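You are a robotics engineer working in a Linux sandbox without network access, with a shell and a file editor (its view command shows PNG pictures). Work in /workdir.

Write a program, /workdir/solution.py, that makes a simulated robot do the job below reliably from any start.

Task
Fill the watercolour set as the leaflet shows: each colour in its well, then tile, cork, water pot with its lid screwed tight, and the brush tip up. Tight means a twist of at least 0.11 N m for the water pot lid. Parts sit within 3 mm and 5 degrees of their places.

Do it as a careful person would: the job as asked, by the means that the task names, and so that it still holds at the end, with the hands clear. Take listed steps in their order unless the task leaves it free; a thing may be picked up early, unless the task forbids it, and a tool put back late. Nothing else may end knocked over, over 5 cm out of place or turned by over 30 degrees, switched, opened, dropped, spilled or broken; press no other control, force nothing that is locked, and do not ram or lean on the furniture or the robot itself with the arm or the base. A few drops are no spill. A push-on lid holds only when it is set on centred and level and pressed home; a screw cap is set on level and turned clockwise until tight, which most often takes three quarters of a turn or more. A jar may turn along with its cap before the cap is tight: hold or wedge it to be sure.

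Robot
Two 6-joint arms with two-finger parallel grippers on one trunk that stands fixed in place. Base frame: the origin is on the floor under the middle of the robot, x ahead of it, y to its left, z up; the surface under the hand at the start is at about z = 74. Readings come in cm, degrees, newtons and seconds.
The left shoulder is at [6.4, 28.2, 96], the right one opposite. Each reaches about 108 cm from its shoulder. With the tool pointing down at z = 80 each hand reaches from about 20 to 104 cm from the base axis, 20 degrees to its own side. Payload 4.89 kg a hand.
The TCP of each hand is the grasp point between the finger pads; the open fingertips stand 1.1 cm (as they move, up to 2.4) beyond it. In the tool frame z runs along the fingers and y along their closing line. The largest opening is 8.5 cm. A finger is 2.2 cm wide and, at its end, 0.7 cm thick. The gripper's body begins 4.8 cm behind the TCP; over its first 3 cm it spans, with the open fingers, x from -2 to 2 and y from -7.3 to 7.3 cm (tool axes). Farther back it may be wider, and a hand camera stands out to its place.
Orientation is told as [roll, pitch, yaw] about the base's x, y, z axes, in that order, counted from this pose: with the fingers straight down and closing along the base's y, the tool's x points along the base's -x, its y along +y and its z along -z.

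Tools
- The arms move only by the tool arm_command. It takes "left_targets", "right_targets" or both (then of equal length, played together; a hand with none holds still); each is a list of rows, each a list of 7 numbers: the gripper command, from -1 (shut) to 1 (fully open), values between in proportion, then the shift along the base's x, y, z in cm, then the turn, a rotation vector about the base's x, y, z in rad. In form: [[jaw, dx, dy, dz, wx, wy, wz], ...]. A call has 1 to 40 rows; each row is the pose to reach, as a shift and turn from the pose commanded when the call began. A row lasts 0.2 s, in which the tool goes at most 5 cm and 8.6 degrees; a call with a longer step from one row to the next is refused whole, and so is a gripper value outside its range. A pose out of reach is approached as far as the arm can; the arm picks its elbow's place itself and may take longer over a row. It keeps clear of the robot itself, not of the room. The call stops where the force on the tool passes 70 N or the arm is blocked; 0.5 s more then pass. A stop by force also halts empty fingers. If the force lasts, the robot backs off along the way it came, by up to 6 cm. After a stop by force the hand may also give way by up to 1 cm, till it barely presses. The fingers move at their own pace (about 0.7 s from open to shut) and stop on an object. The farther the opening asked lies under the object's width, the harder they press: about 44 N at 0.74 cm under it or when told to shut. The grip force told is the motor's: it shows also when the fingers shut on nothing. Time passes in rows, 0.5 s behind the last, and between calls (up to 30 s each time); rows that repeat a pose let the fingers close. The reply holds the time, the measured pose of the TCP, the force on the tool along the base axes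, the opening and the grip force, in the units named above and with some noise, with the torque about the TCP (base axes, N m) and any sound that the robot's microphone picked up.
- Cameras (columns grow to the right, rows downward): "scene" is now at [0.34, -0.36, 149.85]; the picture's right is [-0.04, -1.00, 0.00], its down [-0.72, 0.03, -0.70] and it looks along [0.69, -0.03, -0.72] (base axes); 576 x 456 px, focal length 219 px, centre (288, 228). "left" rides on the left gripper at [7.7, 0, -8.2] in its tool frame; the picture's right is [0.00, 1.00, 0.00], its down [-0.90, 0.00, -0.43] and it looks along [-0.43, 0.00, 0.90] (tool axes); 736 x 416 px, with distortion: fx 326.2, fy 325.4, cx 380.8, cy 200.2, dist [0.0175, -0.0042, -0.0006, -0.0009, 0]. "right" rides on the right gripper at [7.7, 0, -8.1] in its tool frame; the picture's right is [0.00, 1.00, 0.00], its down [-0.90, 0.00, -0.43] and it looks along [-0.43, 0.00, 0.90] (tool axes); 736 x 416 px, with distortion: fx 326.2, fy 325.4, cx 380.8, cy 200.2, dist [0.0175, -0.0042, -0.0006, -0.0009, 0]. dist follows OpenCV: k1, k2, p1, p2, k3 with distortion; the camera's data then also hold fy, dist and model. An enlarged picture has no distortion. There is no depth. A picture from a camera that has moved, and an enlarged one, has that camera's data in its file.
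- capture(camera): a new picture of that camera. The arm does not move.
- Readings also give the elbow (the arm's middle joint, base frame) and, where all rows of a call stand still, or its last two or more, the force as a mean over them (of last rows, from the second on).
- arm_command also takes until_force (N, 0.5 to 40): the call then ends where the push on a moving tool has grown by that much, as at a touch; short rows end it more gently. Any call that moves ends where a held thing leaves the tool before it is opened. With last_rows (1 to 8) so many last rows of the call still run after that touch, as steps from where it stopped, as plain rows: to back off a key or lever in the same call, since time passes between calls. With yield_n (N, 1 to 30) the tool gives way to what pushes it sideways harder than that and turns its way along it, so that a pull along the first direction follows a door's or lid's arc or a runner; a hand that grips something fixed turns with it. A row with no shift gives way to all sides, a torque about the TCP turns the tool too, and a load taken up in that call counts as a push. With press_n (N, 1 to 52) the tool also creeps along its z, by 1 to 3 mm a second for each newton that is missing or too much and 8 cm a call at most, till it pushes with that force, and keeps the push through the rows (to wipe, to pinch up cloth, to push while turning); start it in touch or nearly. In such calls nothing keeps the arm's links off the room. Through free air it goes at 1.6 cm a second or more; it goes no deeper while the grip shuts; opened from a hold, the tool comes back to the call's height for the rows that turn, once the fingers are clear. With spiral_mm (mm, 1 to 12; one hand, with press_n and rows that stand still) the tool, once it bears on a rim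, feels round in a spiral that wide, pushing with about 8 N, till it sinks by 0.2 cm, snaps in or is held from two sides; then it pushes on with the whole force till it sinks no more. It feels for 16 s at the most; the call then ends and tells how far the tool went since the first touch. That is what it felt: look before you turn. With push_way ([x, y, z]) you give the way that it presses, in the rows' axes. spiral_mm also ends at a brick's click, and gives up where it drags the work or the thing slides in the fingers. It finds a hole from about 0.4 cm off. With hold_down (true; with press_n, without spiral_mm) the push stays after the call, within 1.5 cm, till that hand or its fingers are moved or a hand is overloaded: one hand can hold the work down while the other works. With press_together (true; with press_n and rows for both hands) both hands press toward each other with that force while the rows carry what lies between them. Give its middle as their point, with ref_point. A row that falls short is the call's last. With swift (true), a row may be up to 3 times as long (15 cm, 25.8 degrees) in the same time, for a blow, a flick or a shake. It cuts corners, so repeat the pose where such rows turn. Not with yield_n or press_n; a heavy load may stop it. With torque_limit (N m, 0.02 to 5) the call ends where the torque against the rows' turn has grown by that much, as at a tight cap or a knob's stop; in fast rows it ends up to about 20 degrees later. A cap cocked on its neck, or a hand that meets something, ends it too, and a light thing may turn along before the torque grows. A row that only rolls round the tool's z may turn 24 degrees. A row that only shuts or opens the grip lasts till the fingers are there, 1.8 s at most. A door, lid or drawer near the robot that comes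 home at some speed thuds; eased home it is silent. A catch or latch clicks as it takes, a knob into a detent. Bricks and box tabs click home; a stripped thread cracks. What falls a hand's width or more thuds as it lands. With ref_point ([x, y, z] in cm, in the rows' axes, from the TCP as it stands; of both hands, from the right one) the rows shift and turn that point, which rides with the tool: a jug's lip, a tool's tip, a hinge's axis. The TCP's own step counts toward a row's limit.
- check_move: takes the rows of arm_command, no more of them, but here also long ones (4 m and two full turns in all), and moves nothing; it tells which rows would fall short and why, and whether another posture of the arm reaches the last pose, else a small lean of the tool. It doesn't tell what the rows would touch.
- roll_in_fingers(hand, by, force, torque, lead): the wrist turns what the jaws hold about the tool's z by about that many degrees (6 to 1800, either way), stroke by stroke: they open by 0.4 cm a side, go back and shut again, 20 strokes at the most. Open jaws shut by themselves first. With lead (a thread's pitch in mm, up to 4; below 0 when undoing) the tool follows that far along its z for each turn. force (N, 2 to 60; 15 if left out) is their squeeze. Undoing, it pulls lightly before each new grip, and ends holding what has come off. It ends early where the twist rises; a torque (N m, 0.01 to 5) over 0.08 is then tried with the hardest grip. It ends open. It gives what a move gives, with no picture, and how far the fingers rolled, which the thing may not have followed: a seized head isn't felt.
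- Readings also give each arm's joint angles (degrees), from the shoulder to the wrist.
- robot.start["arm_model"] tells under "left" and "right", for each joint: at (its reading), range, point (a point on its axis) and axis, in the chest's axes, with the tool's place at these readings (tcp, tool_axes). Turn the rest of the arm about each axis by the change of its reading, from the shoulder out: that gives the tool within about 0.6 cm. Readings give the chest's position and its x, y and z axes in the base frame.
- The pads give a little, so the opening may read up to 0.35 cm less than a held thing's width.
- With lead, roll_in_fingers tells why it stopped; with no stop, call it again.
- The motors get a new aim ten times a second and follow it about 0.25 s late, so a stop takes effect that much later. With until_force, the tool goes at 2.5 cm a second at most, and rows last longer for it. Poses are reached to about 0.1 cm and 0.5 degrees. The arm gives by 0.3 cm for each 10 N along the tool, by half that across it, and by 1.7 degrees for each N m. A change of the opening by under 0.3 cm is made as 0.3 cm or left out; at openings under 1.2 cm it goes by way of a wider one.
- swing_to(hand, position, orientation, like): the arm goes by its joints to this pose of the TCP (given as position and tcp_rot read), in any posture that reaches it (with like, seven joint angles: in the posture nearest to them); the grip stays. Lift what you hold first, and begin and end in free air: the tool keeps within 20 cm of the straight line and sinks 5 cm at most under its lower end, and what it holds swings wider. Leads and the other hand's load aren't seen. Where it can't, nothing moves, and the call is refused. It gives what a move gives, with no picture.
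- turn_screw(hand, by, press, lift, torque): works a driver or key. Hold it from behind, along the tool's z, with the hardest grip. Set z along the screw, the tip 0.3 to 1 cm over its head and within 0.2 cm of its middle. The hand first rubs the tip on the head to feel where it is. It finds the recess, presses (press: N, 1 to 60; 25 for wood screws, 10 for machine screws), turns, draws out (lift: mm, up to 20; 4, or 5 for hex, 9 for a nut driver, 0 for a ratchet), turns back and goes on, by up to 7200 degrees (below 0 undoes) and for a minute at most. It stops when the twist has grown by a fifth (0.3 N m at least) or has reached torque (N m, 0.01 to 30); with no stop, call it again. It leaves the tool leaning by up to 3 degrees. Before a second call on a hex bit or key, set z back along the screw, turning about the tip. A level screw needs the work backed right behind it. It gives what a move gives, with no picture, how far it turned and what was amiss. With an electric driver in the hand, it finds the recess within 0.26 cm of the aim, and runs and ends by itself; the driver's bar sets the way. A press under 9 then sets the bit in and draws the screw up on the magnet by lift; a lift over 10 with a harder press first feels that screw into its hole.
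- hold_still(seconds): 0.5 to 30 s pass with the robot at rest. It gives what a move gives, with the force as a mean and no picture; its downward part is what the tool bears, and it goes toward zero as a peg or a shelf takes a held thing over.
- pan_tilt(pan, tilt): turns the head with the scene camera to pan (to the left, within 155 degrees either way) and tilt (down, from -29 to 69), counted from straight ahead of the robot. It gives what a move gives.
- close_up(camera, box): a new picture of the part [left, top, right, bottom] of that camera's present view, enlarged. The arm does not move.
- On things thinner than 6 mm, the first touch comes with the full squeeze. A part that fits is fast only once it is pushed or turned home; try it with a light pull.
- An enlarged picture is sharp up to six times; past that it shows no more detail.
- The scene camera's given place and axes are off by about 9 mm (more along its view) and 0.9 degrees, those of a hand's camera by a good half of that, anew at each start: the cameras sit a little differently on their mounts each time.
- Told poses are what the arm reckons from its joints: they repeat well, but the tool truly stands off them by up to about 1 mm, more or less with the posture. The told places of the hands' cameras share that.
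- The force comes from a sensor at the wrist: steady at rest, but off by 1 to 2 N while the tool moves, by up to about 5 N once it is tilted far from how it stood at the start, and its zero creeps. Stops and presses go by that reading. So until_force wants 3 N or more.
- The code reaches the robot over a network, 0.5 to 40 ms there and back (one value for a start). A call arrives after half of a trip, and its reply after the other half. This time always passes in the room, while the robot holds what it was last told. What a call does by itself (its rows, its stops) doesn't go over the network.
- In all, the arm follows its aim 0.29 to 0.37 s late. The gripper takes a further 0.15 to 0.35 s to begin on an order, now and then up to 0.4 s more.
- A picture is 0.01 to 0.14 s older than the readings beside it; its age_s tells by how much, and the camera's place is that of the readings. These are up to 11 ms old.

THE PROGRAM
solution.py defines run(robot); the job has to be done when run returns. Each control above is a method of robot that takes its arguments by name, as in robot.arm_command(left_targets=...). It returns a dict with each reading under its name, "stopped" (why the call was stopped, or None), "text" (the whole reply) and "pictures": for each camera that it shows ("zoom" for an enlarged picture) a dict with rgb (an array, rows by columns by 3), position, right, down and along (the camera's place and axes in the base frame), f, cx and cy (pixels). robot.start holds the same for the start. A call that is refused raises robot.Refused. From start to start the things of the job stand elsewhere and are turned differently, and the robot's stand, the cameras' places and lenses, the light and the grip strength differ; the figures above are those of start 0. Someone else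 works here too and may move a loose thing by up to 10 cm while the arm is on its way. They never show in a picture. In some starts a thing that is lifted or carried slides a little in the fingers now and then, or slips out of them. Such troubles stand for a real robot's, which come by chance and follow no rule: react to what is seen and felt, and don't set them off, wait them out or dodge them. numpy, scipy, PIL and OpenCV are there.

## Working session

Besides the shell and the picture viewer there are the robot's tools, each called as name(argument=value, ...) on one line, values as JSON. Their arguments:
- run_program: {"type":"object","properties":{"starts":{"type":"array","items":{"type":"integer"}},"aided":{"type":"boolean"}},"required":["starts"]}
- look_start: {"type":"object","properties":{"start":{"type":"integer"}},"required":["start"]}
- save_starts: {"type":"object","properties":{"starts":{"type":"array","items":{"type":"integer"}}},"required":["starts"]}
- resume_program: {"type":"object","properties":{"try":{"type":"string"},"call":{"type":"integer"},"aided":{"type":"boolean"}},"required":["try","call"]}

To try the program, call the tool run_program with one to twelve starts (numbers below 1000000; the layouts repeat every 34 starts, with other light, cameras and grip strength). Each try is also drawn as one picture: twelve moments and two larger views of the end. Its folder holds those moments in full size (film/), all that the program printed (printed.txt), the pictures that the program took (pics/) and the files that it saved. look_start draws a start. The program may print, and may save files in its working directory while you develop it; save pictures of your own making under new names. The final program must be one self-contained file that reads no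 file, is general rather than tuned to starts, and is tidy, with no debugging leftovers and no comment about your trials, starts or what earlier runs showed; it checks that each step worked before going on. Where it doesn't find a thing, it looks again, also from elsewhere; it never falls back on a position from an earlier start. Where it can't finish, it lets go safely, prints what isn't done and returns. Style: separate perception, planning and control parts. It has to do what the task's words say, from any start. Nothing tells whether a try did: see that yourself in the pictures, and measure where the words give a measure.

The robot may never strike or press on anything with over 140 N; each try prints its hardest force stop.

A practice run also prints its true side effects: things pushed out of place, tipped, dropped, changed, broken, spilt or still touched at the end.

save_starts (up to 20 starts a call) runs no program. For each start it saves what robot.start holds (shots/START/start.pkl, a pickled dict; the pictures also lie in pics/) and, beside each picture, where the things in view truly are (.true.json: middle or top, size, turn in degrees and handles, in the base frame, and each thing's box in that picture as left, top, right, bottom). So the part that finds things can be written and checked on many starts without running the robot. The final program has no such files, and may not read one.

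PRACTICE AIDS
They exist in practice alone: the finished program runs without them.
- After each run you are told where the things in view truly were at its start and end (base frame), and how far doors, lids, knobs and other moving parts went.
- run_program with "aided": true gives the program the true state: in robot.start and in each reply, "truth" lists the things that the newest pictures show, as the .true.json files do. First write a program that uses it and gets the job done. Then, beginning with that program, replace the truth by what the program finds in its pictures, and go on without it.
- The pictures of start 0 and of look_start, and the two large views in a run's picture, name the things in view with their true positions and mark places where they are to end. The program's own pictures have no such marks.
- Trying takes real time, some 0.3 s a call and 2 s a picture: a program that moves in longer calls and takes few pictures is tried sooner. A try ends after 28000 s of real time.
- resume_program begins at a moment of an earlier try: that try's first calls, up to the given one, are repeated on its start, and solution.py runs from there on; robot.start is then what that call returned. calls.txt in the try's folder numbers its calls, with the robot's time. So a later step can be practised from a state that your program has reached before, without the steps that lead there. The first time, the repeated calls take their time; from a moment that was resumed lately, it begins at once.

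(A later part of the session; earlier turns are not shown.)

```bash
            pot = self.place.seated("pot")
            fit = fit_pose(POT, pot.pose, views, 0.15, leeway(0.1, 0.2, spin=1.0, rise=0.03), [box.grown(0.15) for box in self.load.thing.boxes()] + [HOLDER.body.moved(self.place.holder)])
            note("pot", fit.supports, step_between(pot.pose, fit.pose))
            pot.pose = fit.pose if fit.support > 0.5 else pot.pose

    def line_up(self, spin, height):
        """Holds the part over its place, at a height over its seat, till the pictures show it in line."""
        rig, load = self.rig, self.load
        for _ in range(5):
            goal = load.tool_for(shifted(self.place.seat(load.name) @ spin, height * Z))
            if gap_between(rig.tool(load.side), goal)[0] > 3.0 or rig.move(load.side, [goal], stride=0.6):
                raise Setback("the part can't be lined up")
            self.sight()
            seat = self.place.seat(load.name) @ spin
            error = step_between(load.thing.pose, seat)
            note("line up", error, step_between(goal, rig.tool(load.side)))
            if np.linalg.norm(error[:2]) < 0.05 and np.degrees(np.linalg.norm(error[3:])) < 1.0:
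                return

    def insert(self):
        """Puts the held part into its place and lets go of it."""
        rig, load, place = self.rig, self.load, self.place
        side, name = load.side, load.name
        spin = self.seat_for_load()
        if spin is None:
            raise Setback("the grip doesn't suit the place")
        depth = {"brush": HOLE_DEPTH, "lid": POT.height - POT.size[2] - 0.1}.get(name, WELL_DEPTH)
        self.travel(side, load.tool_for(shifted(place.seat(name) @ spin, (depth + 1.8) * Z)))
        self.sight()
        for attempt in range(4):
            self.line_up(spin, depth + 0.35)
            seated = load.tool_for(place.seat(name) @ spin)
            stopped = rig.move(side, [shifted(seated, -0.25 * Z)], stride=0.1, settle=1, until_force=4.0)
            short = rig.tool(side)[2, 3] - seated[2, 3]
            note("down", stopped, short, rig.force(side), step_between(seated, rig.tool(side)))
            if short < 0.3 or name == "lid":
                break
            rig.move(side, [shifted(rig.tool(side), 0.4 * Z)], stride=0.4)
            self.sight()
        else:
            raise Setback("the part doesn't go into its place")
        if name == "lid":
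            self.screw_lid()
        self.let_go(RELEASE)
        self.check_seat(load.thing, name, side)

    def screw_lid(self):
        pass

    def check_seat(self, thing, name, side):
        """Looks whether a part sits in its place."""
        views = [self.rig.look(side), self.rig.look_at(side, thing.shape.body.moved(thing.pose).grown(1.0))]
        self.measure_holder(views)
        seat = nearest_likeness(thing.shape, self.place.seat(name), thing.pose)
        fit = fit_pose(thing.shape, seat, views[1:], 0.3, leeway(0.3, 5.0), self.screens_around(thing))
        thing.pose = nearest_likeness(thing.shape, fit.pose, seat)
        distance, angle = gap_between(thing.pose, seat)
        note("seated", name, fit.supports, step_between(seat, thing.pose))
        if fit.support < 0.5 or distance > 0.25 or angle > 4.0:
            raise Setback("the part doesn't sit in its place")
        thing.seated_as = name

    # The whole job

    def advance(self, name):
        """Brings the named part one move nearer to its place."""
        thing = self.place.named(name)
        if thing is None:
            self.search(name)
            return
        transfer = self.planner.transfer(thing, name)
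        side, views = None, None
        while transfer is None and side is None or transfer and transfer.side != side:
            side = transfer.side if transfer else max(SIDES, key=lambda side: self.rig.linkages[side].slack(pose_of(thing.pose[:3, 3], TOOL_DOWN)))
            first = views is None
            views = self.inspect(thing, side, transfer.tool if transfer else pose_of(thing.pose[:3, 3], TOOL_DOWN))
            if self.place.named(name) is not thing:
                return
            transfer = self.planner.transfer(thing, name)
            if not first:
                break
        if transfer is None:
            raise Setback("no grip on the part is free")
        note("transfer", name, transfer.side, transfer.cost, transfer.opening, transfer.grip.width, transfer.tool, transfer.stop)
        self.pick(thing, name, transfer, [view for view in views if view.camera == transfer.side])
        if transfer.stop is None:
            self.insert()
        else:
            self.set_down(transfer.stop)

    def recover(self):
        """After a setback: sets down what is still held, draws back and looks at everything again."""
        rig, load = self.rig, self.load
        if load:
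            if rig.opening(load.side) > load.width - 0.5:
                rig.move(load.side, [shifted(rig.tool(load.side), 1.5 * Z)], stride=0.75)
                _, stop = self.planner.stop_for(load.thing, load.name, load.side, inverse(load.in_hand), load.width, [X, -X] if load.shape is BRUSH else [up_axis(rig.tool(load.side) @ load.in_hand)])
                self.set_down(stop)
            else:
                self.place.things.remove(load.thing)
                self.load, rig.held_width[load.side] = None, None
        if self.working:
            rig.move(self.working, [rig.tool(self.working) @ pose_of(-Z * 2.0)], stride=1.0)
        self.survey()

    def fill(self):
        for name in STEPS:
            for _ in range(12):
                if self.place.seated(name) or (name == "lid" and not self.place.seated("pot")):
                    break
                try:
                    self.advance(name)
                except Setback as setback:
                    print(f"{name}: {setback}")
                    self.recover()
        self.park()


def run(robot):
    job = Job(robot)
    job.start()
    job.fill()
    left = [name for name in STEPS if not job.place.seated(name)]
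    print("Not done: " + ", ".join(left) if left else "The set is filled.")
EOF
cat > dev/harness.py <<'EOF'

# ---- development harness (not part of the final program) ----
import pickle, time, traceback
_LOG = dict(calls=[], notes=[])
_OUT = []
_KIND = {id(v): k for k, v in dict(pan=PAN, tile=TILE, cork=CORK, pot=POT, lid=LID, brush=BRUSH).items()}
def _fmt(a):
    if isinstance(a, Thing):
        m = middle_of(a.shape, a.pose)
        return f"{_KIND[id(a.shape)]}({m[0]:.2f},{m[1]:.2f},{m[2]:.2f} h{heading(a.pose):.0f} t{angle_between(a.pose[:3,2],Z):.0f})"
    if isinstance(a, np.ndarray):
        if a.shape == (4, 4):
            return f"<{a[0,3]:.1f},{a[1,3]:.1f},{a[2,3]:.1f} h{heading(a):.0f} z{a[:3,2].round(2).tolist()}>"
        if a.shape == (6,):
            return "[" + " ".join(f"{x*10:.1f}" for x in a[:3]) + "mm " + " ".join(f"{x:.1f}" for x in np.degrees(a[3:])) + "d]"
        return "[" + " ".join(f"{x:.2f}" for x in a.ravel()) + "]"
    if isinstance(a, (list, tuple)):
        return "[" + " ".join(_fmt(x) for x in a) + "]"
    if isinstance(a, (float, np.floating)):
        return f"{a:.2f}"
    return str(a)
def note(*args):
    line = f"{len(_LOG['calls'])}: " + " ".join(_fmt(a) for a in args)
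    _OUT.append(line)
    if globals().get("ECHO"): _print(line)
_print = print
def print(*args):
    note("PRINT", *args); _print(*args)
class _Recorder:
    def __init__(self, robot):
        self._r = robot; self.Refused = robot.Refused; self.start = robot.start
        _LOG['start'] = self._strip(robot.start)
    def _strip(self, reply):
        out = {k: v for k, v in reply.items() if k != 'pictures'}
        out['pictures'] = {c: {k: v for k, v in p.items() if k != 'rgb'} for c, p in reply.get('pictures', {}).items()}
        return out
    def __getattr__(self, name):
        def call(**kw):
            try:
                reply = getattr(self._r, name)(**kw)
            except self._r.Refused as e:
                _LOG['calls'].append((name, kw, str(e))); note("REFUSED", name, e); raise
            _LOG['calls'].append((name, kw, self._strip(reply)))
            extra = [l for l in reply['text'].split('\n') if not any(l.startswith(p) for p in ('clock', 'left_', 'right_', 'chest', 'head', 'left joints', 'right joints'))]
            if name not in ('capture', 'close_up') and extra: note("  text", name, " | ".join(extra))
            return reply
        return call
_run = run
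def run(robot):
    t = time.time()
    try:
        (globals().get("experiment") or _run)(_Recorder(robot))
    except Exception:
        note(traceback.format_exc()); _print(traceback.format_exc()[-600:])
    finally:
        _print("real", round(time.time() - t), "cpu", round(time.process_time()))
        pickle.dump(_LOG, open("log.pkl", "wb")); open("notes.txt", "w").write("\n".join(_OUT) + "\n")
EOF
cat > dev/build.py <<'EOF'
import sys,glob,re
src=''.join(open(f).read()+('\n' if not f.endswith('h_job.py') else '') for f in sorted(glob.glob('/workdir/src/*.py')))
if 'final' in sys.argv:
    src=re.sub(r'^ *note\(.*\)\n','',src,flags=re.M)
else:
    src+=''.join(open(f).read() for f in sys.argv[1:])+open('/workdir/dev/harness.py').read()
open('/workdir/solution.py','w').write(src)
EOF
cat > dev/replay.py <<'EOF'
"""load(run): a fake robot that replays a logged try. python dev/replay.py runs/NNN replays with the present src."""
import sys,glob,pickle,cv2,numpy as np
sys.path.insert(0,'/workdir/dev')
from mont import *
def source(ns):
    for f in sorted(glob.glob('/workdir/src/*.py'))+['/workdir/dev/harness.py']: exec(compile(open(f).read(),f,'exec'),ns)
class End(BaseException): pass
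class Fake:
    class Refused(Exception): pass
    def __init__(s,run,until=10**9):
        run=glob.glob(f'/workdir/runs/{int(run):03d}_*')[0] if str(run).isdigit() else run
        s.log=pickle.load(open(run+'/log.pkl','rb')); s.until=until
        files=sorted((f for f in glob.glob(run+'/pics/*.png') if not f.split('/')[-1].startswith('000')),key=lambda f:int(f.split('/')[-1].split('_')[0]))
        n=sum(len(c[2]['pictures']) for c in s.log['calls'] if isinstance(c[2],dict)); files=files[len(files)-n:] if len(files)>n else files
        s.files={}
        for i,(name,kw,r) in enumerate(s.log['calls']):
            for c in (r['pictures'] if isinstance(r,dict) else ()): s.files[i,c]=files.pop(0) if files else None
        s.start=s.log['start']; s.n=0
        for c,p in s.start['pictures'].items(): p['rgb']=cv2.imread(f'{run}/pics/000_{c}.png')[...,::-1].copy()
    def reply(s,i):
        r=dict(s.log['calls'][i][2]); r['pictures']={c:dict(p,rgb=cv2.imread(s.files[i,c])[...,::-1].copy()) for c,p in r['pictures'].items()}
        return r
    def image(s,n):
        "picture of call number n (1-based)"
        return list(s.reply(n-1)['pictures'].values())[0]['rgb']
    def __getattr__(s,name):
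        def call(**kw):
            if s.n>=min(s.until,len(s.log['calls'])): raise End('end')
            nm,k,r=s.log['calls'][s.n]
            if nm!=name: raise End(f'diverged at {s.n+1}: {name} for {nm}')
            s.n+=1
            if isinstance(r,str): raise s.Refused(r)
            return s.reply(s.n-1)
        return call
if __name__=='__main__':
    ns={'ECHO':True}; source(ns)
    try: ns['_run'](ns['_Recorder'](Fake(sys.argv[1],int(sys.argv[2]) if len(sys.argv)>2 else 10**9)))
    except End as e: print(e)
EOF
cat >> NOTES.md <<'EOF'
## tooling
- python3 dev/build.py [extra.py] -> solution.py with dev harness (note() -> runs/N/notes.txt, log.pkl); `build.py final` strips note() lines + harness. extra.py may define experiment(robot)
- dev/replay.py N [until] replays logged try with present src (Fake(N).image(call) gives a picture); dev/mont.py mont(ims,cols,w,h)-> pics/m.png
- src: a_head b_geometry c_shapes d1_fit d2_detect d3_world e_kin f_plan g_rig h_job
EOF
cat > dev/x1.py <<'EOF'
STEPS=STEPS[:3]
EOF
python3 dev/build.py dev/x1.py; python3 -c "import solution"; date
```

```text
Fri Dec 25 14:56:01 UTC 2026
```

run_program(starts=[0], aided=true)

```text
start 0: the program ran to its end; ended at 252 s after 215 calls; force stops 0; side effects: none; picture: runs/007_start0/film.png
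truly, at the start (base frame, cm): pan holder middle [79.6, -7.0, 76.0], turned -90.0 degrees; yellow paint pan middle [62.3, -22.0, 74.8], turned -135.0 degrees; orange paint pan middle [70.2, 35.3, 74.8], turned 50.0 degrees; red paint pan middle [66.8, -48.8, 74.8], turned 32.0 degrees; pink paint pan middle [56.4, 3.0, 74.8], turned -101.0 degrees; purple paint pan middle [67.7, -41.3, 75.7], turned 174.0 degrees; blue paint pan middle [66.1, 18.1, 75.3], turned 124.0 degrees; teal paint pan middle [81.9, 13.5, 75.7], turned -82.0 degrees; green paint pan middle [74.8, -39.8, 75.7], turned -178.0 degrees; brown paint pan middle [80.9, 35.4, 74.8], turned -126.0 degrees; beige paint pan middle [87.3, -47.7, 75.5], turned -53.0 degrees; grey paint pan middle [92.7, -18.5, 75.7], turned 75.0 degrees; black paint pan middle [78.7, 27.1, 75.7], turned 4.0 degrees; mixing tile middle [91.8, 26.0, 75.7], turned -112.0 degrees; cork dabbing block middle [91.7, 14.6, 76.0], turned 14.0 degrees; square water pot middle [82.8, -33.2, 76.9], turned -160.0 degrees
truly, at the end (base frame, cm): pan holder middle [79.6, -7.0, 76.0], turned -90.0 degrees; yellow paint pan middle [86.1, 4.0, 77.2], turned -90.0 degrees; orange paint pan middle [86.1, -0.3, 77.2], turned 90.0 degrees; red paint pan middle [86.0, -4.7, 77.2], turned 90.0 degrees; pink paint pan middle [56.4, 3.0, 74.8], turned -101.0 degrees; purple paint pan middle [67.7, -41.3, 75.7], turned 174.0 degrees; blue paint pan middle [66.1, 18.1, 75.3], turned 124.0 degrees; teal paint pan middle [81.9, 13.5, 75.7], turned -82.0 degrees; green paint pan middle [74.8, -39.8, 75.7], turned -178.0 degrees; brown paint pan middle [80.9, 35.4, 74.8], turned -126.0 degrees; beige paint pan middle [87.3, -47.7, 75.5], turned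 -53.0 degrees; grey paint pan middle [92.7, -18.5, 75.7], turned 75.0 degrees; black paint pan middle [78.7, 27.1, 75.7], turned 4.0 degrees; mixing tile middle [91.8, 26.0, 75.7], turned -112.0 degrees; cork dabbing block middle [91.7, 14.6, 76.0], turned 14.0 degrees; square water pot middle [82.8, -33.2, 76.9], turned -160.0 degrees
red: the part has moved
orange: the part doesn't go into its place
The set is filled.
real 198 cpu 20
```

```bash
cd /workdir; cat runs/007*/notes.txt | cut -c1-220 | head -90
```

```text
6: find_set 0.94 0.85
35: calibration [0.95 0.97 0.97 0.97 0.96 0.98 0.96 0.97 0.98 0.99 0.98]
35: holder [79.65 -6.99 76.88] 0.26 board [83.07 -6.97 74.73] 0.25
35: seen cork(91.65,14.67,75.82 h-76 t0) 0.99 None
35: seen pot(82.89,-33.17,76.32 h20 t1) 0.98 None
35: seen lid(80.88,-40.69,75.57 h-93 t0) 0.98 None
35: seen pan(87.60,-47.72,75.16 h-146 t23) 0.94 [0.94 0.87 0.72]
35: seen pan(81.80,13.52,75.44 h-171 t0) 0.90 [0.18 0.63 0.69]
35: seen tile(91.68,26.05,75.56 h-22 t1) 0.88 None
35: seen pan(67.68,-41.21,75.79 h84 t4) 0.82 [0.48 0.30 0.71]
35: seen pan(78.44,27.08,75.54 h-85 t1) 0.82 [0.22 0.22 0.23]
35: seen pan(92.55,-18.39,75.57 h-14 t1) 0.82 [0.59 0.61 0.68]
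35: seen pan(100.87,36.24,75.27 h-106 t38) 0.81 None
35: seen brush(95.32,-7.83,75.96 h-2 t88) 0.81 None
35: seen pan(62.43,-22.12,74.53 h-44 t0) 0.80 [1.03 0.89 0.25]
35: seen pan(56.37,2.95,74.56 h-11 t1) 0.80 [0.99 0.55 0.75]
35: seen pan(66.17,18.10,75.10 h-144 t17) 0.80 [0.37 0.46 0.80]
35: seen pan(70.03,35.24,74.55 h-40 t3) 0.75 [0.97 0.58 0.24]
35: seen pan(66.94,-48.79,74.56 h-58 t0) 0.73 [0.85 0.21 0.24]
35: seen pan(80.66,35.32,74.61 h-36 t4) 0.70 [0.54 0.34 0.24]
39: inspect pan(66.94,-48.79,74.56 h-58 t0) [1.00 0.81] 3 pan(66.78,-48.79,74.75 h-58 t1)
39: colours [[0.83 0.40 0.42] [0.55 0.19 0.20]]
39: transfer red right 3.84 5.77 3.97 <66.8,-48.8,77.1 h-148 z[-0.01, -0.0, -1.0]> None
41: last look [1.00 0.81 0.01] 0.02 [-0.3 -0.2 -0.0mm 0.0 -0.0 0.1d]
41: PRINT red: the part has moved
50: seen pan(69.88,-56.84,74.52 h-57 t1) 0.79 [0.82 0.21 0.24]
54: inspect pan(69.88,-56.84,74.52 h-57 t1) [1.00 0.95] 3 pan(69.63,-56.82,74.76 h-58 t1)
54: colours [[0.85 0.48 0.50] [0.63 0.17 0.19]]
54: transfer red right 2.25 4.37 2.57 <69.6,-56.8,77.2 h122 z[-0.0, 0.01, -1.0]> None
56: last look [1.00 0.82 0.86] 0.94 [0.1 0.4 -0.3mm -0.0 -0.1 -0.1d]
58: gripped 2.60 2.57 37.70 [-0.2 -0.0 0.2mm -0.1 0.2 -0.4d]
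60: in hand [0.84] [-0.9 -0.4 1.0mm 0.2 3.6 -0.2d]
63: in hand [0.81] [0.2 -0.0 -0.2mm 0.1 0.3 0.0d]
63: holder [0.93 0.96] [0.8 -0.6 0.3mm 0.0 -0.1 0.0d]
66: in hand [0.83] [-0.1 -0.0 0.1mm 0.1 -0.0 0.1d]
66: holder [0.95 1.00] [-0.0 -0.0 0.1mm -0.0 -0.1 -0.0d]
66: line up [-0.5 0.2 -9.9mm 0.1 0.1 0.1d] [0.4 -0.1 0.4mm 0.0 -0.1 0.1d]
69: in hand [0.83] [0.1 -0.0 -0.1mm 0.1 0.0 0.0d]
69: holder [0.95 1.00] [-0.2 -0.1 -0.2mm 0.0 -0.0 -0.0d]
69: line up [0.6 0.2 -9.9mm 0.1 0.0 0.1d] [-0.7 -0.3 0.2mm -0.1 -0.1 0.0d]
72: in hand [0.83] [-0.1 -0.0 0.1mm 0.0 -0.0 0.0d]
72: holder [0.95 1.00] [0.2 0.3 -0.1mm 0.0 -0.0 -0.0d]
72: line up [-0.1 0.2 -9.0mm 0.1 -0.4 0.1d] [0.5 -0.3 -0.4mm -0.0 0.5 0.0d]
73:   text arm_command stopped in row 10 (right hand): the force on the tool changed by as much as was asked; the commanded pose now lies on the row's line, as far along as the tool got
73: down stopped in row 10 (right hand): the force on the tool changed by as much as was asked; the commanded pose now lies on the row's line, as far along as the tool got 0.25 [-0.20 -0.60 1.10] [-0.6 0.2 2.5mm -0.2 -0.
77: holder [0.94 0.95] [-0.2 -0.0 0.2mm 0.0 -0.1 0.0d]
77: seated red [1.00] [-1.6 0.3 1.3mm -0.1 0.7 -0.1d]
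82: inspect pan(70.03,35.24,74.55 h-40 t3) [0.92 0.88] 3 pan(70.09,35.31,74.75 h-39 t1)
82: colours [[0.83 0.52 0.36] [0.68 0.37 0.18]]
82: transfer orange left 4.83 4.37 2.57 <69.9,35.5,77.3 h141 z[0.1, -0.07, -0.99]> None
84: last look [1.00 0.69 0.47] 0.98 [0.2 0.4 -0.4mm -0.8 -0.3 -0.1d]
86: gripped 2.60 2.57 42.90 [0.5 0.3 0.5mm -0.1 -0.2 -0.1d]
88: in hand [0.75] [0.8 -0.0 0.6mm -0.0 0.8 -0.0d]
91: in hand [0.79] [0.1 0.1 0.0mm -0.2 0.3 -0.0d]
91: holder [0.96 1.00] [-0.2 0.7 0.1mm -0.0 -0.0 -0.1d]
94: in hand [0.81] [-0.1 0.0 0.1mm -0.1 -0.0 -0.1d]
94: holder [0.95 1.00] [0.1 -0.1 0.1mm -0.0 -0.0 0.0d]
94: line up [-0.6 0.1 -9.4mm -0.1 -0.3 0.1d] [0.4 -0.3 0.0mm 0.0 0.4 -0.2d]
97: in hand [0.78] [0.1 0.0 -0.1mm -0.0 0.0 -0.0d]
97: holder [0.96 1.00] [-0.0 -0.2 -0.1mm -0.0 -0.0 -0.0d]
97: line up [-0.7 0.1 -9.5mm -0.1 0.1 0.1d] [0.3 -0.2 -0.0mm -0.0 -0.1 -0.1d]
100: in hand [0.78] [-0.0 0.0 0.0mm -0.0 -0.0 0.0d]
100: holder [0.96 1.00] [-0.2 0.0 0.0mm -0.0 -0.0 0.0d]
100: line up [0.3 0.0 -9.5mm -0.1 0.1 -0.4d] [-0.7 0.1 0.1mm 0.0 -0.1 0.4d]
101:   text arm_command stopped in row 6 (left hand): the force on the tool changed by as much as was asked; the commanded pose now lies on the row's line, as far along as the tool got
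101: down stopped in row 6 (left hand): the force on the tool changed by as much as was asked; the commanded pose now lies on the row's line, as far along as the tool got 0.63 [0.20 -0.40 1.00] [-0.6 -0.0 6.3mm 0.0 -0.1 
104: in hand [0.79] [-0.0 0.0 0.0mm -0.1 -0.0 -0.0d]
104: holder [0.96 1.00] [0.0 -0.1 -0.0mm -0.1 -0.0 -0.0d]
107: in hand [0.79] [0.0 -0.0 -0.0mm -0.0 0.0 0.0d]
107: holder [0.96 1.00] [0.0 0.0 0.1mm -0.1 -0.0 0.0d]
107: line up [-0.1 1.0 -8.9mm -0.2 0.1 0.1d] [-0.1 -0.9 -0.6mm 0.2 -0.1 -0.1d]
110: in hand [0.78] [0.1 -0.0 -0.1mm 0.0 0.0 0.0d]
110: holder [0.96 1.00] [-0.0 -0.1 -0.1mm -0.0 -0.0 -0.0d]
110: line up [-0.0 0.1 -10.0mm 0.3 -0.5 0.1d] [0.2 0.3 0.6mm -0.3 0.4 -0.1d]
111:   text arm_command stopped in row 7 (left hand): the force on the tool changed by as much as was asked; the commanded pose now lies on the row's line, as far along as the tool got
111: down stopped in row 7 (left hand): the force on the tool changed by as much as was asked; the commanded pose now lies on the row's line, as far along as the tool got 0.58 [0.10 -0.20 0.40] [-0.9 0.2 5.8mm 0.2 0.0 -0
114: in hand [0.80] [-0.1 0.0 0.1mm -0.0 -0.0 -0.0d]
114: holder [0.95 1.00] [0.2 0.2 0.0mm -0.0 -0.0 0.0d]
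117: in hand [0.79] [0.0 -0.0 -0.0mm -0.0 0.0 -0.0d]
117: holder [0.95 1.00] [-0.2 -0.1 0.2mm -0.1 -0.0 0.0d]
117: line up [-0.4 0.5 -9.7mm 0.4 0.0 0.0d] [0.2 -0.1 0.3mm -0.3 -0.0 -0.0d]
120: in hand [0.77] [0.0 -0.0 -0.0mm 0.0 0.0 -0.0d]
120: holder [0.95 1.00] [-0.0 0.1 -0.1mm -0.1 -0.0 -0.0d]
120: line up [0.6 0.3 -9.6mm -0.1 0.1 0.0d] [-0.8 0.2 0.1mm 0.2 -0.1 -0.0d]
123: in hand [0.78] [-0.0 0.0 0.0mm -0.0 -0.0 0.0d]
123: holder [0.95 1.00] [0.1 -0.1 -0.1mm -0.1 -0.0 0.1d]
123: line up [-0.1 0.3 -9.4mm -0.2 -0.4 0.0d] [0.3 -0.1 -0.2mm 0.2 0.5 -0.0d]
124:   text arm_command stopped in row 7 (left hand): the force on the tool changed by as much as was asked; the commanded pose now lies on the row's line, as far along as the tool got
124: down stopped in row 7 (left hand): the force on the tool changed by as much as was asked; the commanded pose now lies on the row's line, as far along as the tool got 0.70 [0.60 -0.10 1.10] [0.3 -0.4 7.0mm 0.1 0.3 -0
127: in hand [0.77] [0.0 0.0 -0.0mm -0.0 0.0 -0.0d]
```

```bash
cd /workdir && ls -la . src dev runs && wc -l src/*.py
```

```text
.:
total 132
drwxr-xr-x  8 agent agent  4096 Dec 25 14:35 .
drwxr-xr-x 22 root  root   4096 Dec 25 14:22 ..
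drwxr-xr-x  2 agent agent  4096 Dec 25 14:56 dev
drwxr-xr-x  2 agent agent  4096 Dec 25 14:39 pics
drwxr-xr-x  7 agent agent  4096 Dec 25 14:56 runs
drwxr-xr-x 36 agent agent  4096 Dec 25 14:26 shots
-rw-r--r--  1 agent agent 97667 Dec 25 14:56 solution.py
drwxr-xr-x  2 agent agent  4096 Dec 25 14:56 src
drwxr-xr-x  3 agent agent  4096 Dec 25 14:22 start0

dev:
total 88
drwxr-xr-x 2 agent agent 4096 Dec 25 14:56 .
drwxr-xr-x 8 agent agent 4096 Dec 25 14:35 ..
-rw-r--r-- 1 agent agent  361 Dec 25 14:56 build.py
-rw-r--r-- 1 agent agent  679 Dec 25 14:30 cam0.py
-rw-r--r-- 1 agent agent 2471 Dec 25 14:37 gather.py
-rw-r--r-- 1 agent agent 2733 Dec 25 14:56 harness.py
-rw-r--r-- 1 agent agent  100 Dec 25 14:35 kin0.py
-rw-r--r-- 1 agent agent 1679 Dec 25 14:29 lib0.py
-rw-r--r-- 1 agent agent  625 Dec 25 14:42 m0.pkl
-rw-r--r-- 1 agent agent  472 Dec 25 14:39 mont.py
-rw-r--r-- 1 agent agent 2122 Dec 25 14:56 replay.py
-rw-r--r-- 1 agent agent 2166 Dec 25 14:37 run1.py
-rw-r--r-- 1 agent agent  839 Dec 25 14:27 stats.py
-rw-r--r-- 1 agent agent 1173 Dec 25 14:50 t1.py
-rw-r--r-- 1 agent agent 2343 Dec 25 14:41 t2.py
-rw-r--r-- 1 agent agent 3443 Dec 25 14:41 t3.py
-rw-r--r-- 1 agent agent 4380 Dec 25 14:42 t4.py
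-rw-r--r-- 1 agent agent 1057 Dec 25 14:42 t5.py
-rw-r--r-- 1 agent agent 1748 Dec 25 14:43 t6.py
-rw-r--r-- 1 agent agent 1216 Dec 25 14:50 t7.py
-rw-r--r-- 1 agent agent   16 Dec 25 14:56 x1.py

runs:
total 28
drwxr-xr-x 7 agent agent 4096 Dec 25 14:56 .
drwxr-xr-x 8 agent agent 4096 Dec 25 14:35 ..
drwxr-xr-x 4 agent agent 4096 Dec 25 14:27 003_start0
drwxr-xr-x 4 agent agent 4096 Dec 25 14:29 004_start0
drwxr-xr-x 4 agent agent 4096 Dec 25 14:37 005_start0
drwxr-xr-x 4 agent agent 4096 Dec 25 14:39 006_start0
drwxr-xr-x 4 agent agent 4096 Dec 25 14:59 007_start0

src:
total 116
drwxr-xr-x 2 agent agent  4096 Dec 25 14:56 .
drwxr-xr-x 8 agent agent  4096 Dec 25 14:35 ..
-rw-r--r-- 1 agent agent  1925 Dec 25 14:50 a_head.py
-rw-r--r-- 1 agent agent  3661 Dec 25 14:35 b_geometry.py
-rw-r--r-- 1 agent agent 11293 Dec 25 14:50 c_shapes.py
-rw-r--r-- 1 agent agent  8020 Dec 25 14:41 d1_fit.py
-rw-r--r-- 1 agent agent 14530 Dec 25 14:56 d2_detect.py
-rw-r--r-- 1 agent agent  4348 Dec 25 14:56 d3_world.py
-rw-r--r-- 1 agent agent  4060 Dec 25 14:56 e_kin.py
-rw-r--r-- 1 agent agent 17768 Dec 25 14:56 f_plan.py
-rw-r--r-- 1 agent agent  6855 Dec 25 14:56 g_rig.py
-rw-r--r-- 1 agent agent 22449 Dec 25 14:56 h_job.py
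   38 src/a_head.py
  112 src/b_geometry.py
  237 src/c_shapes.py
  156 src/d1_fit.py
  268 src/d2_detect.py
   96 src/d3_world.py
   81 src/e_kin.py
  319 src/f_plan.py
  138 src/g_rig.py
  428 src/h_job.py
 1873 total
```

```bash
cd /workdir && cat src/a_head.py src/b_geometry.py src/c_shapes.py
```

```text
"""Fills the watercolour set as its leaflet shows.

Perception fits edge models of the parts to pictures: the head camera finds them, the hand cameras
measure them. Planning picks an arm and a grip for each part, with a stop on the table where a part has to be
turned over or handed to the other arm. Control carries the part to its well, lines it up by sight, lowers it
by touch and checks that it sits.
"""

import itertools

import cv2
import numpy as np
from scipy.optimize import least_squares, linear_sum_assignment
from scipy.spatial.transform import Rotation

# --------------------------------------------------------------------------------------
# The job. The holder's frame has x toward its back row and y to the left; lengths are in cm.
# --------------------------------------------------------------------------------------

PAN_ROWS = {6.4: ("yellow", "orange", "red", "pink", "purple", "blue"),
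            0.8: ("teal", "green", "brown", "beige", "grey", "black")}
PLACES = {colour: (x, 11.0 - 4.4 * column) for x, row in PAN_ROWS.items() for column, colour in enumerate(row)}
PLACES.update(tile=(-5.6, 8.2), cork=(-5.6, -0.2), pot=(-5.6, -6.6), brush=(-5.6, -12.2))
STEPS = ("red", "orange", "yellow", "blue", "purple", "pink", "brown", "green", "teal", "black", "grey", "beige",
         "tile", "cork", "pot", "lid", "brush")

# Each paint as it shows beside the white of its pan.
PAINTS = {"yellow": (1.05, 0.88, 0.22), "orange": (1.02, 0.56, 0.20), "red": (0.82, 0.16, 0.18),
          "pink": (1.02, 0.55, 0.73), "purple": (0.46, 0.22, 0.63), "blue": (0.18, 0.29, 0.73),
          "teal": (0.14, 0.62, 0.66), "green": (0.30, 0.65, 0.22), "brown": (0.50, 0.28, 0.19),
          "beige": (0.92, 0.78, 0.55), "grey": (0.57, 0.58, 0.63), "black": (0.16, 0.16, 0.17)}

TABLE_HEIGHT = 74.0
BOARD_SIZE = (31.0, 80.0, 0.95)
HOLDER_SIZE = (19.0, 29.0, 2.15)
WELL_DEPTH = 0.6
HOLE_DEPTH = 1.6
LID_TWIST = 0.11

# --------------------------------------------------------------------------------------
# Geometry. Poses are 4 x 4 matrices; lengths are in cm.
# --------------------------------------------------------------------------------------

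X, Y, Z = np.eye(3)
TOOL_DOWN = np.diag([-1.0, 1.0, -1.0])


def unit(vector):
    vector = np.asarray(vector, float)
    return vector / np.maximum(np.linalg.norm(vector, axis=-1, keepdims=True), 1e-12)


def turn(axis, degrees):
    return Rotation.from_rotvec(unit(axis) * np.radians(degrees)).as_matrix()


def rotvec(rotation):
    return Rotation.from_matrix(rotation).as_rotvec()


def pose_of(position=(0, 0, 0), rotation=None):
    pose = np.eye(4)
    pose[:3, 3] = position
    if rotation is not None:
        pose[:3, :3] = rotation
    return pose


def inverse(pose):
    back = pose[:3, :3].T
    return pose_of(-back @ pose[:3, 3], back)


def carry(pose, points):
    """Points of the pose's frame, expressed in the frame around it."""
    return np.asarray(points, float) @ pose[:3, :3].T + pose[:3, 3]


def shifted(pose, shift):
    return pose_of(pose[:3, 3] + shift, pose[:3, :3])


def nudged(pose, step):
    """The pose after a shift (step[:3]) and a turn about its own origin (step[3:])."""
    return pose_of(pose[:3, 3] + step[:3], Rotation.from_rotvec(step[3:]).as_matrix() @ pose[:3, :3])


def step_between(start, end):
    """The step that nudges the pose `start` into the pose `end`."""
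    return np.r_[end[:3, 3] - start[:3, 3], rotvec(end[:3, :3] @ start[:3, :3].T)]


def gap_between(start, end):
    """Distance (cm) and angle (degrees) between two poses."""
    step = step_between(start, end)
    return np.linalg.norm(step[:3]), np.degrees(np.linalg.norm(step[3:]))


def angle_between(first, second):
    return np.degrees(np.arccos(np.clip(unit(first) @ unit(second), -1, 1)))


def align(source, target):
    """The smallest rotation that takes one direction into another."""
    axis = np.cross(source, target)
    if np.linalg.norm(axis) < 1e-9:
        axis = np.cross(source, X if abs(unit(source)[0]) < 0.9 else Y)
    return turn(axis, angle_between(source, target))


def heading(pose):
    return np.degrees(np.arctan2(pose[1, 0], pose[0, 0]))


class Box:
    """A solid block: its pose and its half sizes."""

    def __init__(self, pose, half):
        self.pose, self.half = pose, np.asarray(half, float)

    @classmethod
    def between(cls, low, high):
        low, high = np.minimum(low, high), np.maximum(low, high)
        return cls(pose_of((low + high) / 2), (high - low) / 2)

    def moved(self, pose):
        return Box(pose @ self.pose, self.half)

    def grown(self, margin):
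        return Box(self.pose, self.half + margin)

    def local(self, points):
        return (points - self.pose[:3, 3]) @ self.pose[:3, :3]

    def corners(self):
        return carry(self.pose, np.array(list(itertools.product((-1, 1), repeat=3))) * self.half)

    def distance(self, points):
        """Signed distance of points from the surface."""
        excess = np.abs(self.local(points)) - self.half
        return np.linalg.norm(np.maximum(excess, 0), axis=-1) + np.minimum(excess.max(axis=-1), 0)

    def hides(self, eye, points):
        """Which of the points lie behind the block as seen from the eye."""
        start = self.local(eye)
        way = self.local(points) - start
        way[np.abs(way) < 1e-9] = 1e-9
        first, second = (-self.half - start) / way, (self.half - start) / way
        enter, leave = np.minimum(first, second).max(axis=1), np.maximum(first, second).min(axis=1)
        return (enter < leave) & (enter < 0.999) & (leave > 0)

# --------------------------------------------------------------------------------------
# Perception: shapes, and the edges that they show to a camera
# --------------------------------------------------------------------------------------

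class Edges:
    """Points on edges, each with the edge's direction and, if known, the way to its brighter side."""

    def __init__(self, points, tangents, bright):
        self.points, self.tangents, self.bright = points, tangents, bright

    @classmethod
    def line(cls, start, end, spacing, bright=(0, 0, 0), trim=0.12):
        start, end = np.asarray(start, float), np.asarray(end, float)
        length = np.linalg.norm(end - start)
        count = max(1, int(round((length - 2 * trim) / spacing)))
        along = trim + (np.arange(count) + 0.5) / count * (length - 2 * trim)
        way = (end - start) / length
        return cls(start + along[:, None] * way, np.tile(way, (count, 1)), np.tile(bright, (count, 1)).astype(float))

    @classmethod
    def rectangle(cls, centre, size, spacing, outside=0):
        """A level rectangle; `outside` is 1 if it is brighter outside and -1 if inside."""
        sides = []
        for axis, sign in itertools.product((0, 1), (-1, 1)):
            out, way = np.eye(3)[axis] * sign, np.eye(3)[1 - axis] * size[1 - axis] / 2
            middle = centre + out * size[axis] / 2
            sides.append(cls.line(middle - way, middle + way, spacing, out * outside))
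        return cls.join(sides)

    @classmethod
    def circle(cls, centre, radius, spacing, outside=0):
        angles = np.linspace(0, 2 * np.pi, max(12, int(2 * np.pi * radius / spacing)), endpoint=False)
        out = np.column_stack([np.cos(angles), np.sin(angles), 0 * angles])
        return cls(centre + radius * out, np.cross(Z, out), out * outside)

    @classmethod
    def join(cls, many):
        many = [cls(*np.zeros((3, 0, 3)))] + list(many)
        return cls(*(np.vstack([getattr(edges, name) for edges in many]) for name in ("points", "tangents", "bright")))

    def only(self, keep):
        return Edges(self.points[keep], self.tangents[keep], self.bright[keep])

    def moved(self, pose):
        rotation = pose[:3, :3].T
        return Edges(carry(pose, self.points), self.tangents @ rotation, self.bright @ rotation)

    def past(self, eye, boxes):
        """The edges that none of the boxes hides."""
        keep = np.ones(len(self.points), bool)
        for box in boxes:
            keep &= ~box.hides(eye, self.points)
        return self.only(keep)


class Face:
    """A flat patch of a shape that shows in one even colour: its frame (z outward) and its size."""

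    def __init__(self, centre, normal, first_axis, size, oval=False):
        self.frame = pose_of(centre, np.column_stack([first_axis, np.cross(normal, first_axis), normal]))
        self.size, self.oval = np.array(size, float), oval

    def spots(self):
        """Points well inside the patch."""
        grid = np.array(list(itertools.product((-0.3, -0.15, 0, 0.15, 0.3), repeat=2))) * self.size
        return carry(self.frame, np.column_stack([grid, np.zeros(len(grid))]))


class Block:
    """A box-shaped part with its origin in the middle of its foot. `marks` are edges drawn on its top."""

    folds = 2

    def __init__(self, size, marks=(), bright_top=False):
        self.size = np.array(size, float)
        self.body = Box(pose_of(Z * size[2] / 2), self.size / 2)
        self.boxes = [self.body]
        self.height = size[2]
        self.marks = Edges.join(marks)
        middle = Z * size[2] / 2
        self.faces = [Face(2 * middle, Z, X, size[:2]), Face(0 * middle, -Z, X, size[:2]),
                      Face(middle + X * size[0] / 2, X, Y, size[1:]), Face(middle + Y * size[1] / 2, Y, X, size[::2])]
        self.lines = []
        for first, second in ((0, 1), (0, 2), (1, 2)):
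            way = np.eye(3)[3 - first - second] * self.body.half
            for signs in itertools.product((-1, 1), repeat=2):
                normals = np.eye(3)[[first, second]] * np.array(signs)[:, None]
                centre = middle + normals.sum(axis=0) * self.body.half
                bright = -normals[0] * (bright_top and normals[1, 2] > 0)
                self.lines.append((centre, normals, Edges.line(centre - way, centre + way, 0.3, bright)))

    def edges(self, eye):
        rise = unit(eye - Z * self.size[2])[2]
        shown = [self.marks] if rise > 0.15 else []
        for centre, normals, line in self.lines:
            if (normals @ unit(eye - centre)).max() > 0.1:
                shown.append(line if rise > 0.6 else Edges(line.points, line.tangents, 0 * line.bright))
        return Edges.join(shown)


class Pan(Block):
    """A white box with a slightly raised cake of paint."""

    def __init__(self, size, cake):
        super().__init__(size, bright_top=True)
        self.height = size[2] + cake[2]
        self.cake = Box(pose_of(Z * (size[2] + cake[2] / 2)), np.array(cake) / 2)
        self.boxes = [Box(pose_of(Z * self.height / 2), (size[0] / 2, size[1] / 2, self.height / 2))]
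        self.faces[0] = Face(Z * self.height, Z, X, cake[:2])
        self.rim = Edges.rectangle(Z * size[2], (self.size[:2] + cake[:2]) / 2, 0.2)
        self.cake_sides = []
        for axis, sign in itertools.product((0, 1), (-1, 1)):
            out, way = np.eye(3)[axis] * sign, np.eye(3)[1 - axis] * cake[1 - axis] / 2
            foot, top = out * cake[axis] / 2 + Z * size[2], out * (cake[axis] / 2 - 0.03) + Z * self.height
            self.cake_sides.append((out, foot, Edges.line(foot - way, foot + way, 0.25, out - Z, trim=0.2),
                                    Edges.line(top - way, top + way, 0.25, out + Z, trim=0.2)))

    def edges(self, eye):
        rise = unit(eye - Z * self.height)[2]
        shown = [super().edges(eye).past(eye, [self.cake])]
        for out, foot, foot_line, top_line in self.cake_sides:
            facing = unit(eye - foot) @ out
            if rise > 0:
                shown.append(foot_line if facing > -0.15 else top_line)
        return Edges.join(shown)


class Round:
    """A part turned about its z axis. `profile` lists (z, radius); `rims` are the entries that show as circles."""

    folds = 24

    def __init__(self, profile, rims):
        self.profile = np.array(profile, float)
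        self.height, width = self.profile[-1, 0], 2 * self.profile[0, 1]
        self.size = np.array([width, width, self.height])
        self.body = Box(pose_of(Z * self.height / 2), self.size / 2)
        self.rims = [(index, Edges.circle(Z * self.profile[index, 0], self.profile[index, 1], 0.25)) for index in rims]
        self.boxes = [Box(pose_of(Z * (z0 + z1) / 2, turn(Z, angle)), (0.97 * max(r0, r1), 0.42 * max(r0, r1), (z1 - z0) / 2))
                      for (z0, r0), (z1, r1) in zip(self.profile, self.profile[1:]) for angle in (0, 45, 90, 135)]
        self.faces = [Face(Z * self.height, Z, X, (width, width), oval=True)]

    def edges(self, eye):
        shown = []
        for index, rim in self.rims:
            sight = unit(eye - rim.points)
            facing = (sight * np.cross(rim.tangents, Z)).sum(axis=1) > 0.25
            if index in (0, len(self.profile) - 1):
                facing |= sight[:, 2] * (1 if index else -1) > 0.2
            shown.append(rim.only(facing))
        azimuth, away = np.arctan2(eye[1], eye[0]), np.hypot(eye[0], eye[1])
        for (z0, r0), (z1, r1) in zip(self.profile, self.profile[1:]):
            cosine = (r0 + (r1 - r0) * (eye[2] - z0) / (z1 - z0)) / max(away, 1e-6)
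            if abs(cosine) < 0.8:
                for angle in azimuth + np.array([-1, 1]) * np.arccos(cosine):
                    out = np.array([np.cos(angle), np.sin(angle), 0.0])
                    shown.append(Edges.line(r0 * out + z0 * Z, r1 * out + z1 * Z, 0.25))
        return Edges.join(shown)


class Pot(Block):
    """A square block with a round, open neck."""

    folds = 4

    def __init__(self, size, height, neck_radius, mouth_radius):
        super().__init__(size)
        self.neck = Round([(size[2], neck_radius), (height, neck_radius)], rims=[1])
        self.mouth = Edges.circle(Z * height, mouth_radius, 0.25, outside=1)
        self.boxes = [self.body] + self.neck.boxes
        self.height = height
        self.faces = [self.faces[2], Face(Z * height, Z, X, (2 * mouth_radius,) * 2, oval=True)]

    def edges(self, eye):
        body = super().edges(eye).past(eye, self.neck.boxes)
        neck = self.neck.edges(eye).past(eye, [self.body.grown(-0.05)])
        return Edges.join([body, neck] + ([self.mouth] if unit(eye - Z * self.height)[2] > 0.2 else []))


class Slab:
    """A flat thing with its origin in the middle of its top, marks on it, and parts that ride on it."""

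    def __init__(self, size, marks=(), riders=()):
        self.size = size
        self.body = Box(pose_of(-Z * size[2] / 2), np.array(size) / 2)
        self.marks, self.riders = list(marks), list(riders)
        self.own = Edges.join([Edges.rectangle(np.zeros(3), size, 0.7)] + self.marks)

    def bearing(self, riders):
        return Slab(self.size, self.marks, riders)

    def edges(self, eye):
        covers = [[box.moved(pose) for box in shape.boxes] for shape, pose in self.riders]
        shown = [self.own.past(eye, [box.grown(0.25) for boxes in covers for box in boxes])]
        for shape, pose in self.riders:
            edges = shape.edges(carry(inverse(pose), eye)).moved(pose)
            shown.append(edges.only(edges.points[:, 2] > 0.5))
        return Edges.join(shown)


PAN = Pan((3.97, 2.57, 1.38), cake=(3.72, 2.32, 0.13))
TILE = Block((4.98, 8.58, 1.58), [Edges.circle(np.array([0, y, 1.58]), 1.78, 0.4) for y in (-2.09, 2.09)])
CORK = Block((4.97, 3.56, 2.17))
POT = Pot((4.6, 4.6, 2.95), height=4.05, neck_radius=1.8, mouth_radius=1.54)
LID = Round([(0, 2.135), (1.36, 2.135)], rims=[0, 1])
BRUSH = Round([(0, 0.64), (6.93, 0.64), (7.66, 0.49), (9.46, 0.4), (10.2, 0.44), (11.88, 0.03)], rims=[0, 2, 3])
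SHAPES = {**dict.fromkeys(PAINTS, PAN), "tile": TILE, "cork": CORK, "pot": POT, "lid": LID, "brush": BRUSH}

BOARD = Slab(BOARD_SIZE)
HOLDER = Slab(HOLDER_SIZE,
              [Edges.circle(np.r_[place, 0], 0.69, 0.15, outside=1) if name == "brush" else
               Edges.rectangle(np.r_[place, 0], SHAPES[name].size[:2] + 0.16, 0.4, outside=1)
               for name, place in PLACES.items()])


def likenesses(shape, pose):
    """All poses in which the shape looks and fits the same."""
    return [pose @ pose_of(rotation=turn(Z, 360 * fold / shape.folds)) for fold in range(shape.folds)]


def nearest_likeness(shape, pose, other):
    """The likeness of a pose that is turned least from another pose."""
    if isinstance(shape, Round):
        return pose_of(pose[:3, 3], align(other[:3, 2], pose[:3, 2]) @ other[:3, :3])
    return min(likenesses(shape, pose), key=lambda like: gap_between(like, other)[1])


def middle_of(shape, pose):
    return carry(pose, shape.body.pose[:3, 3])


def sag_of(shape, rotation):
    """How far a shape's lowest point lies under its middle."""
    if isinstance(shape, Round):
        return abs(rotation[2, 2]) * shape.body.half[2] + np.hypot(*rotation[2, :2]) * shape.body.half[0]
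    return np.abs(rotation[2]) @ shape.body.half
```

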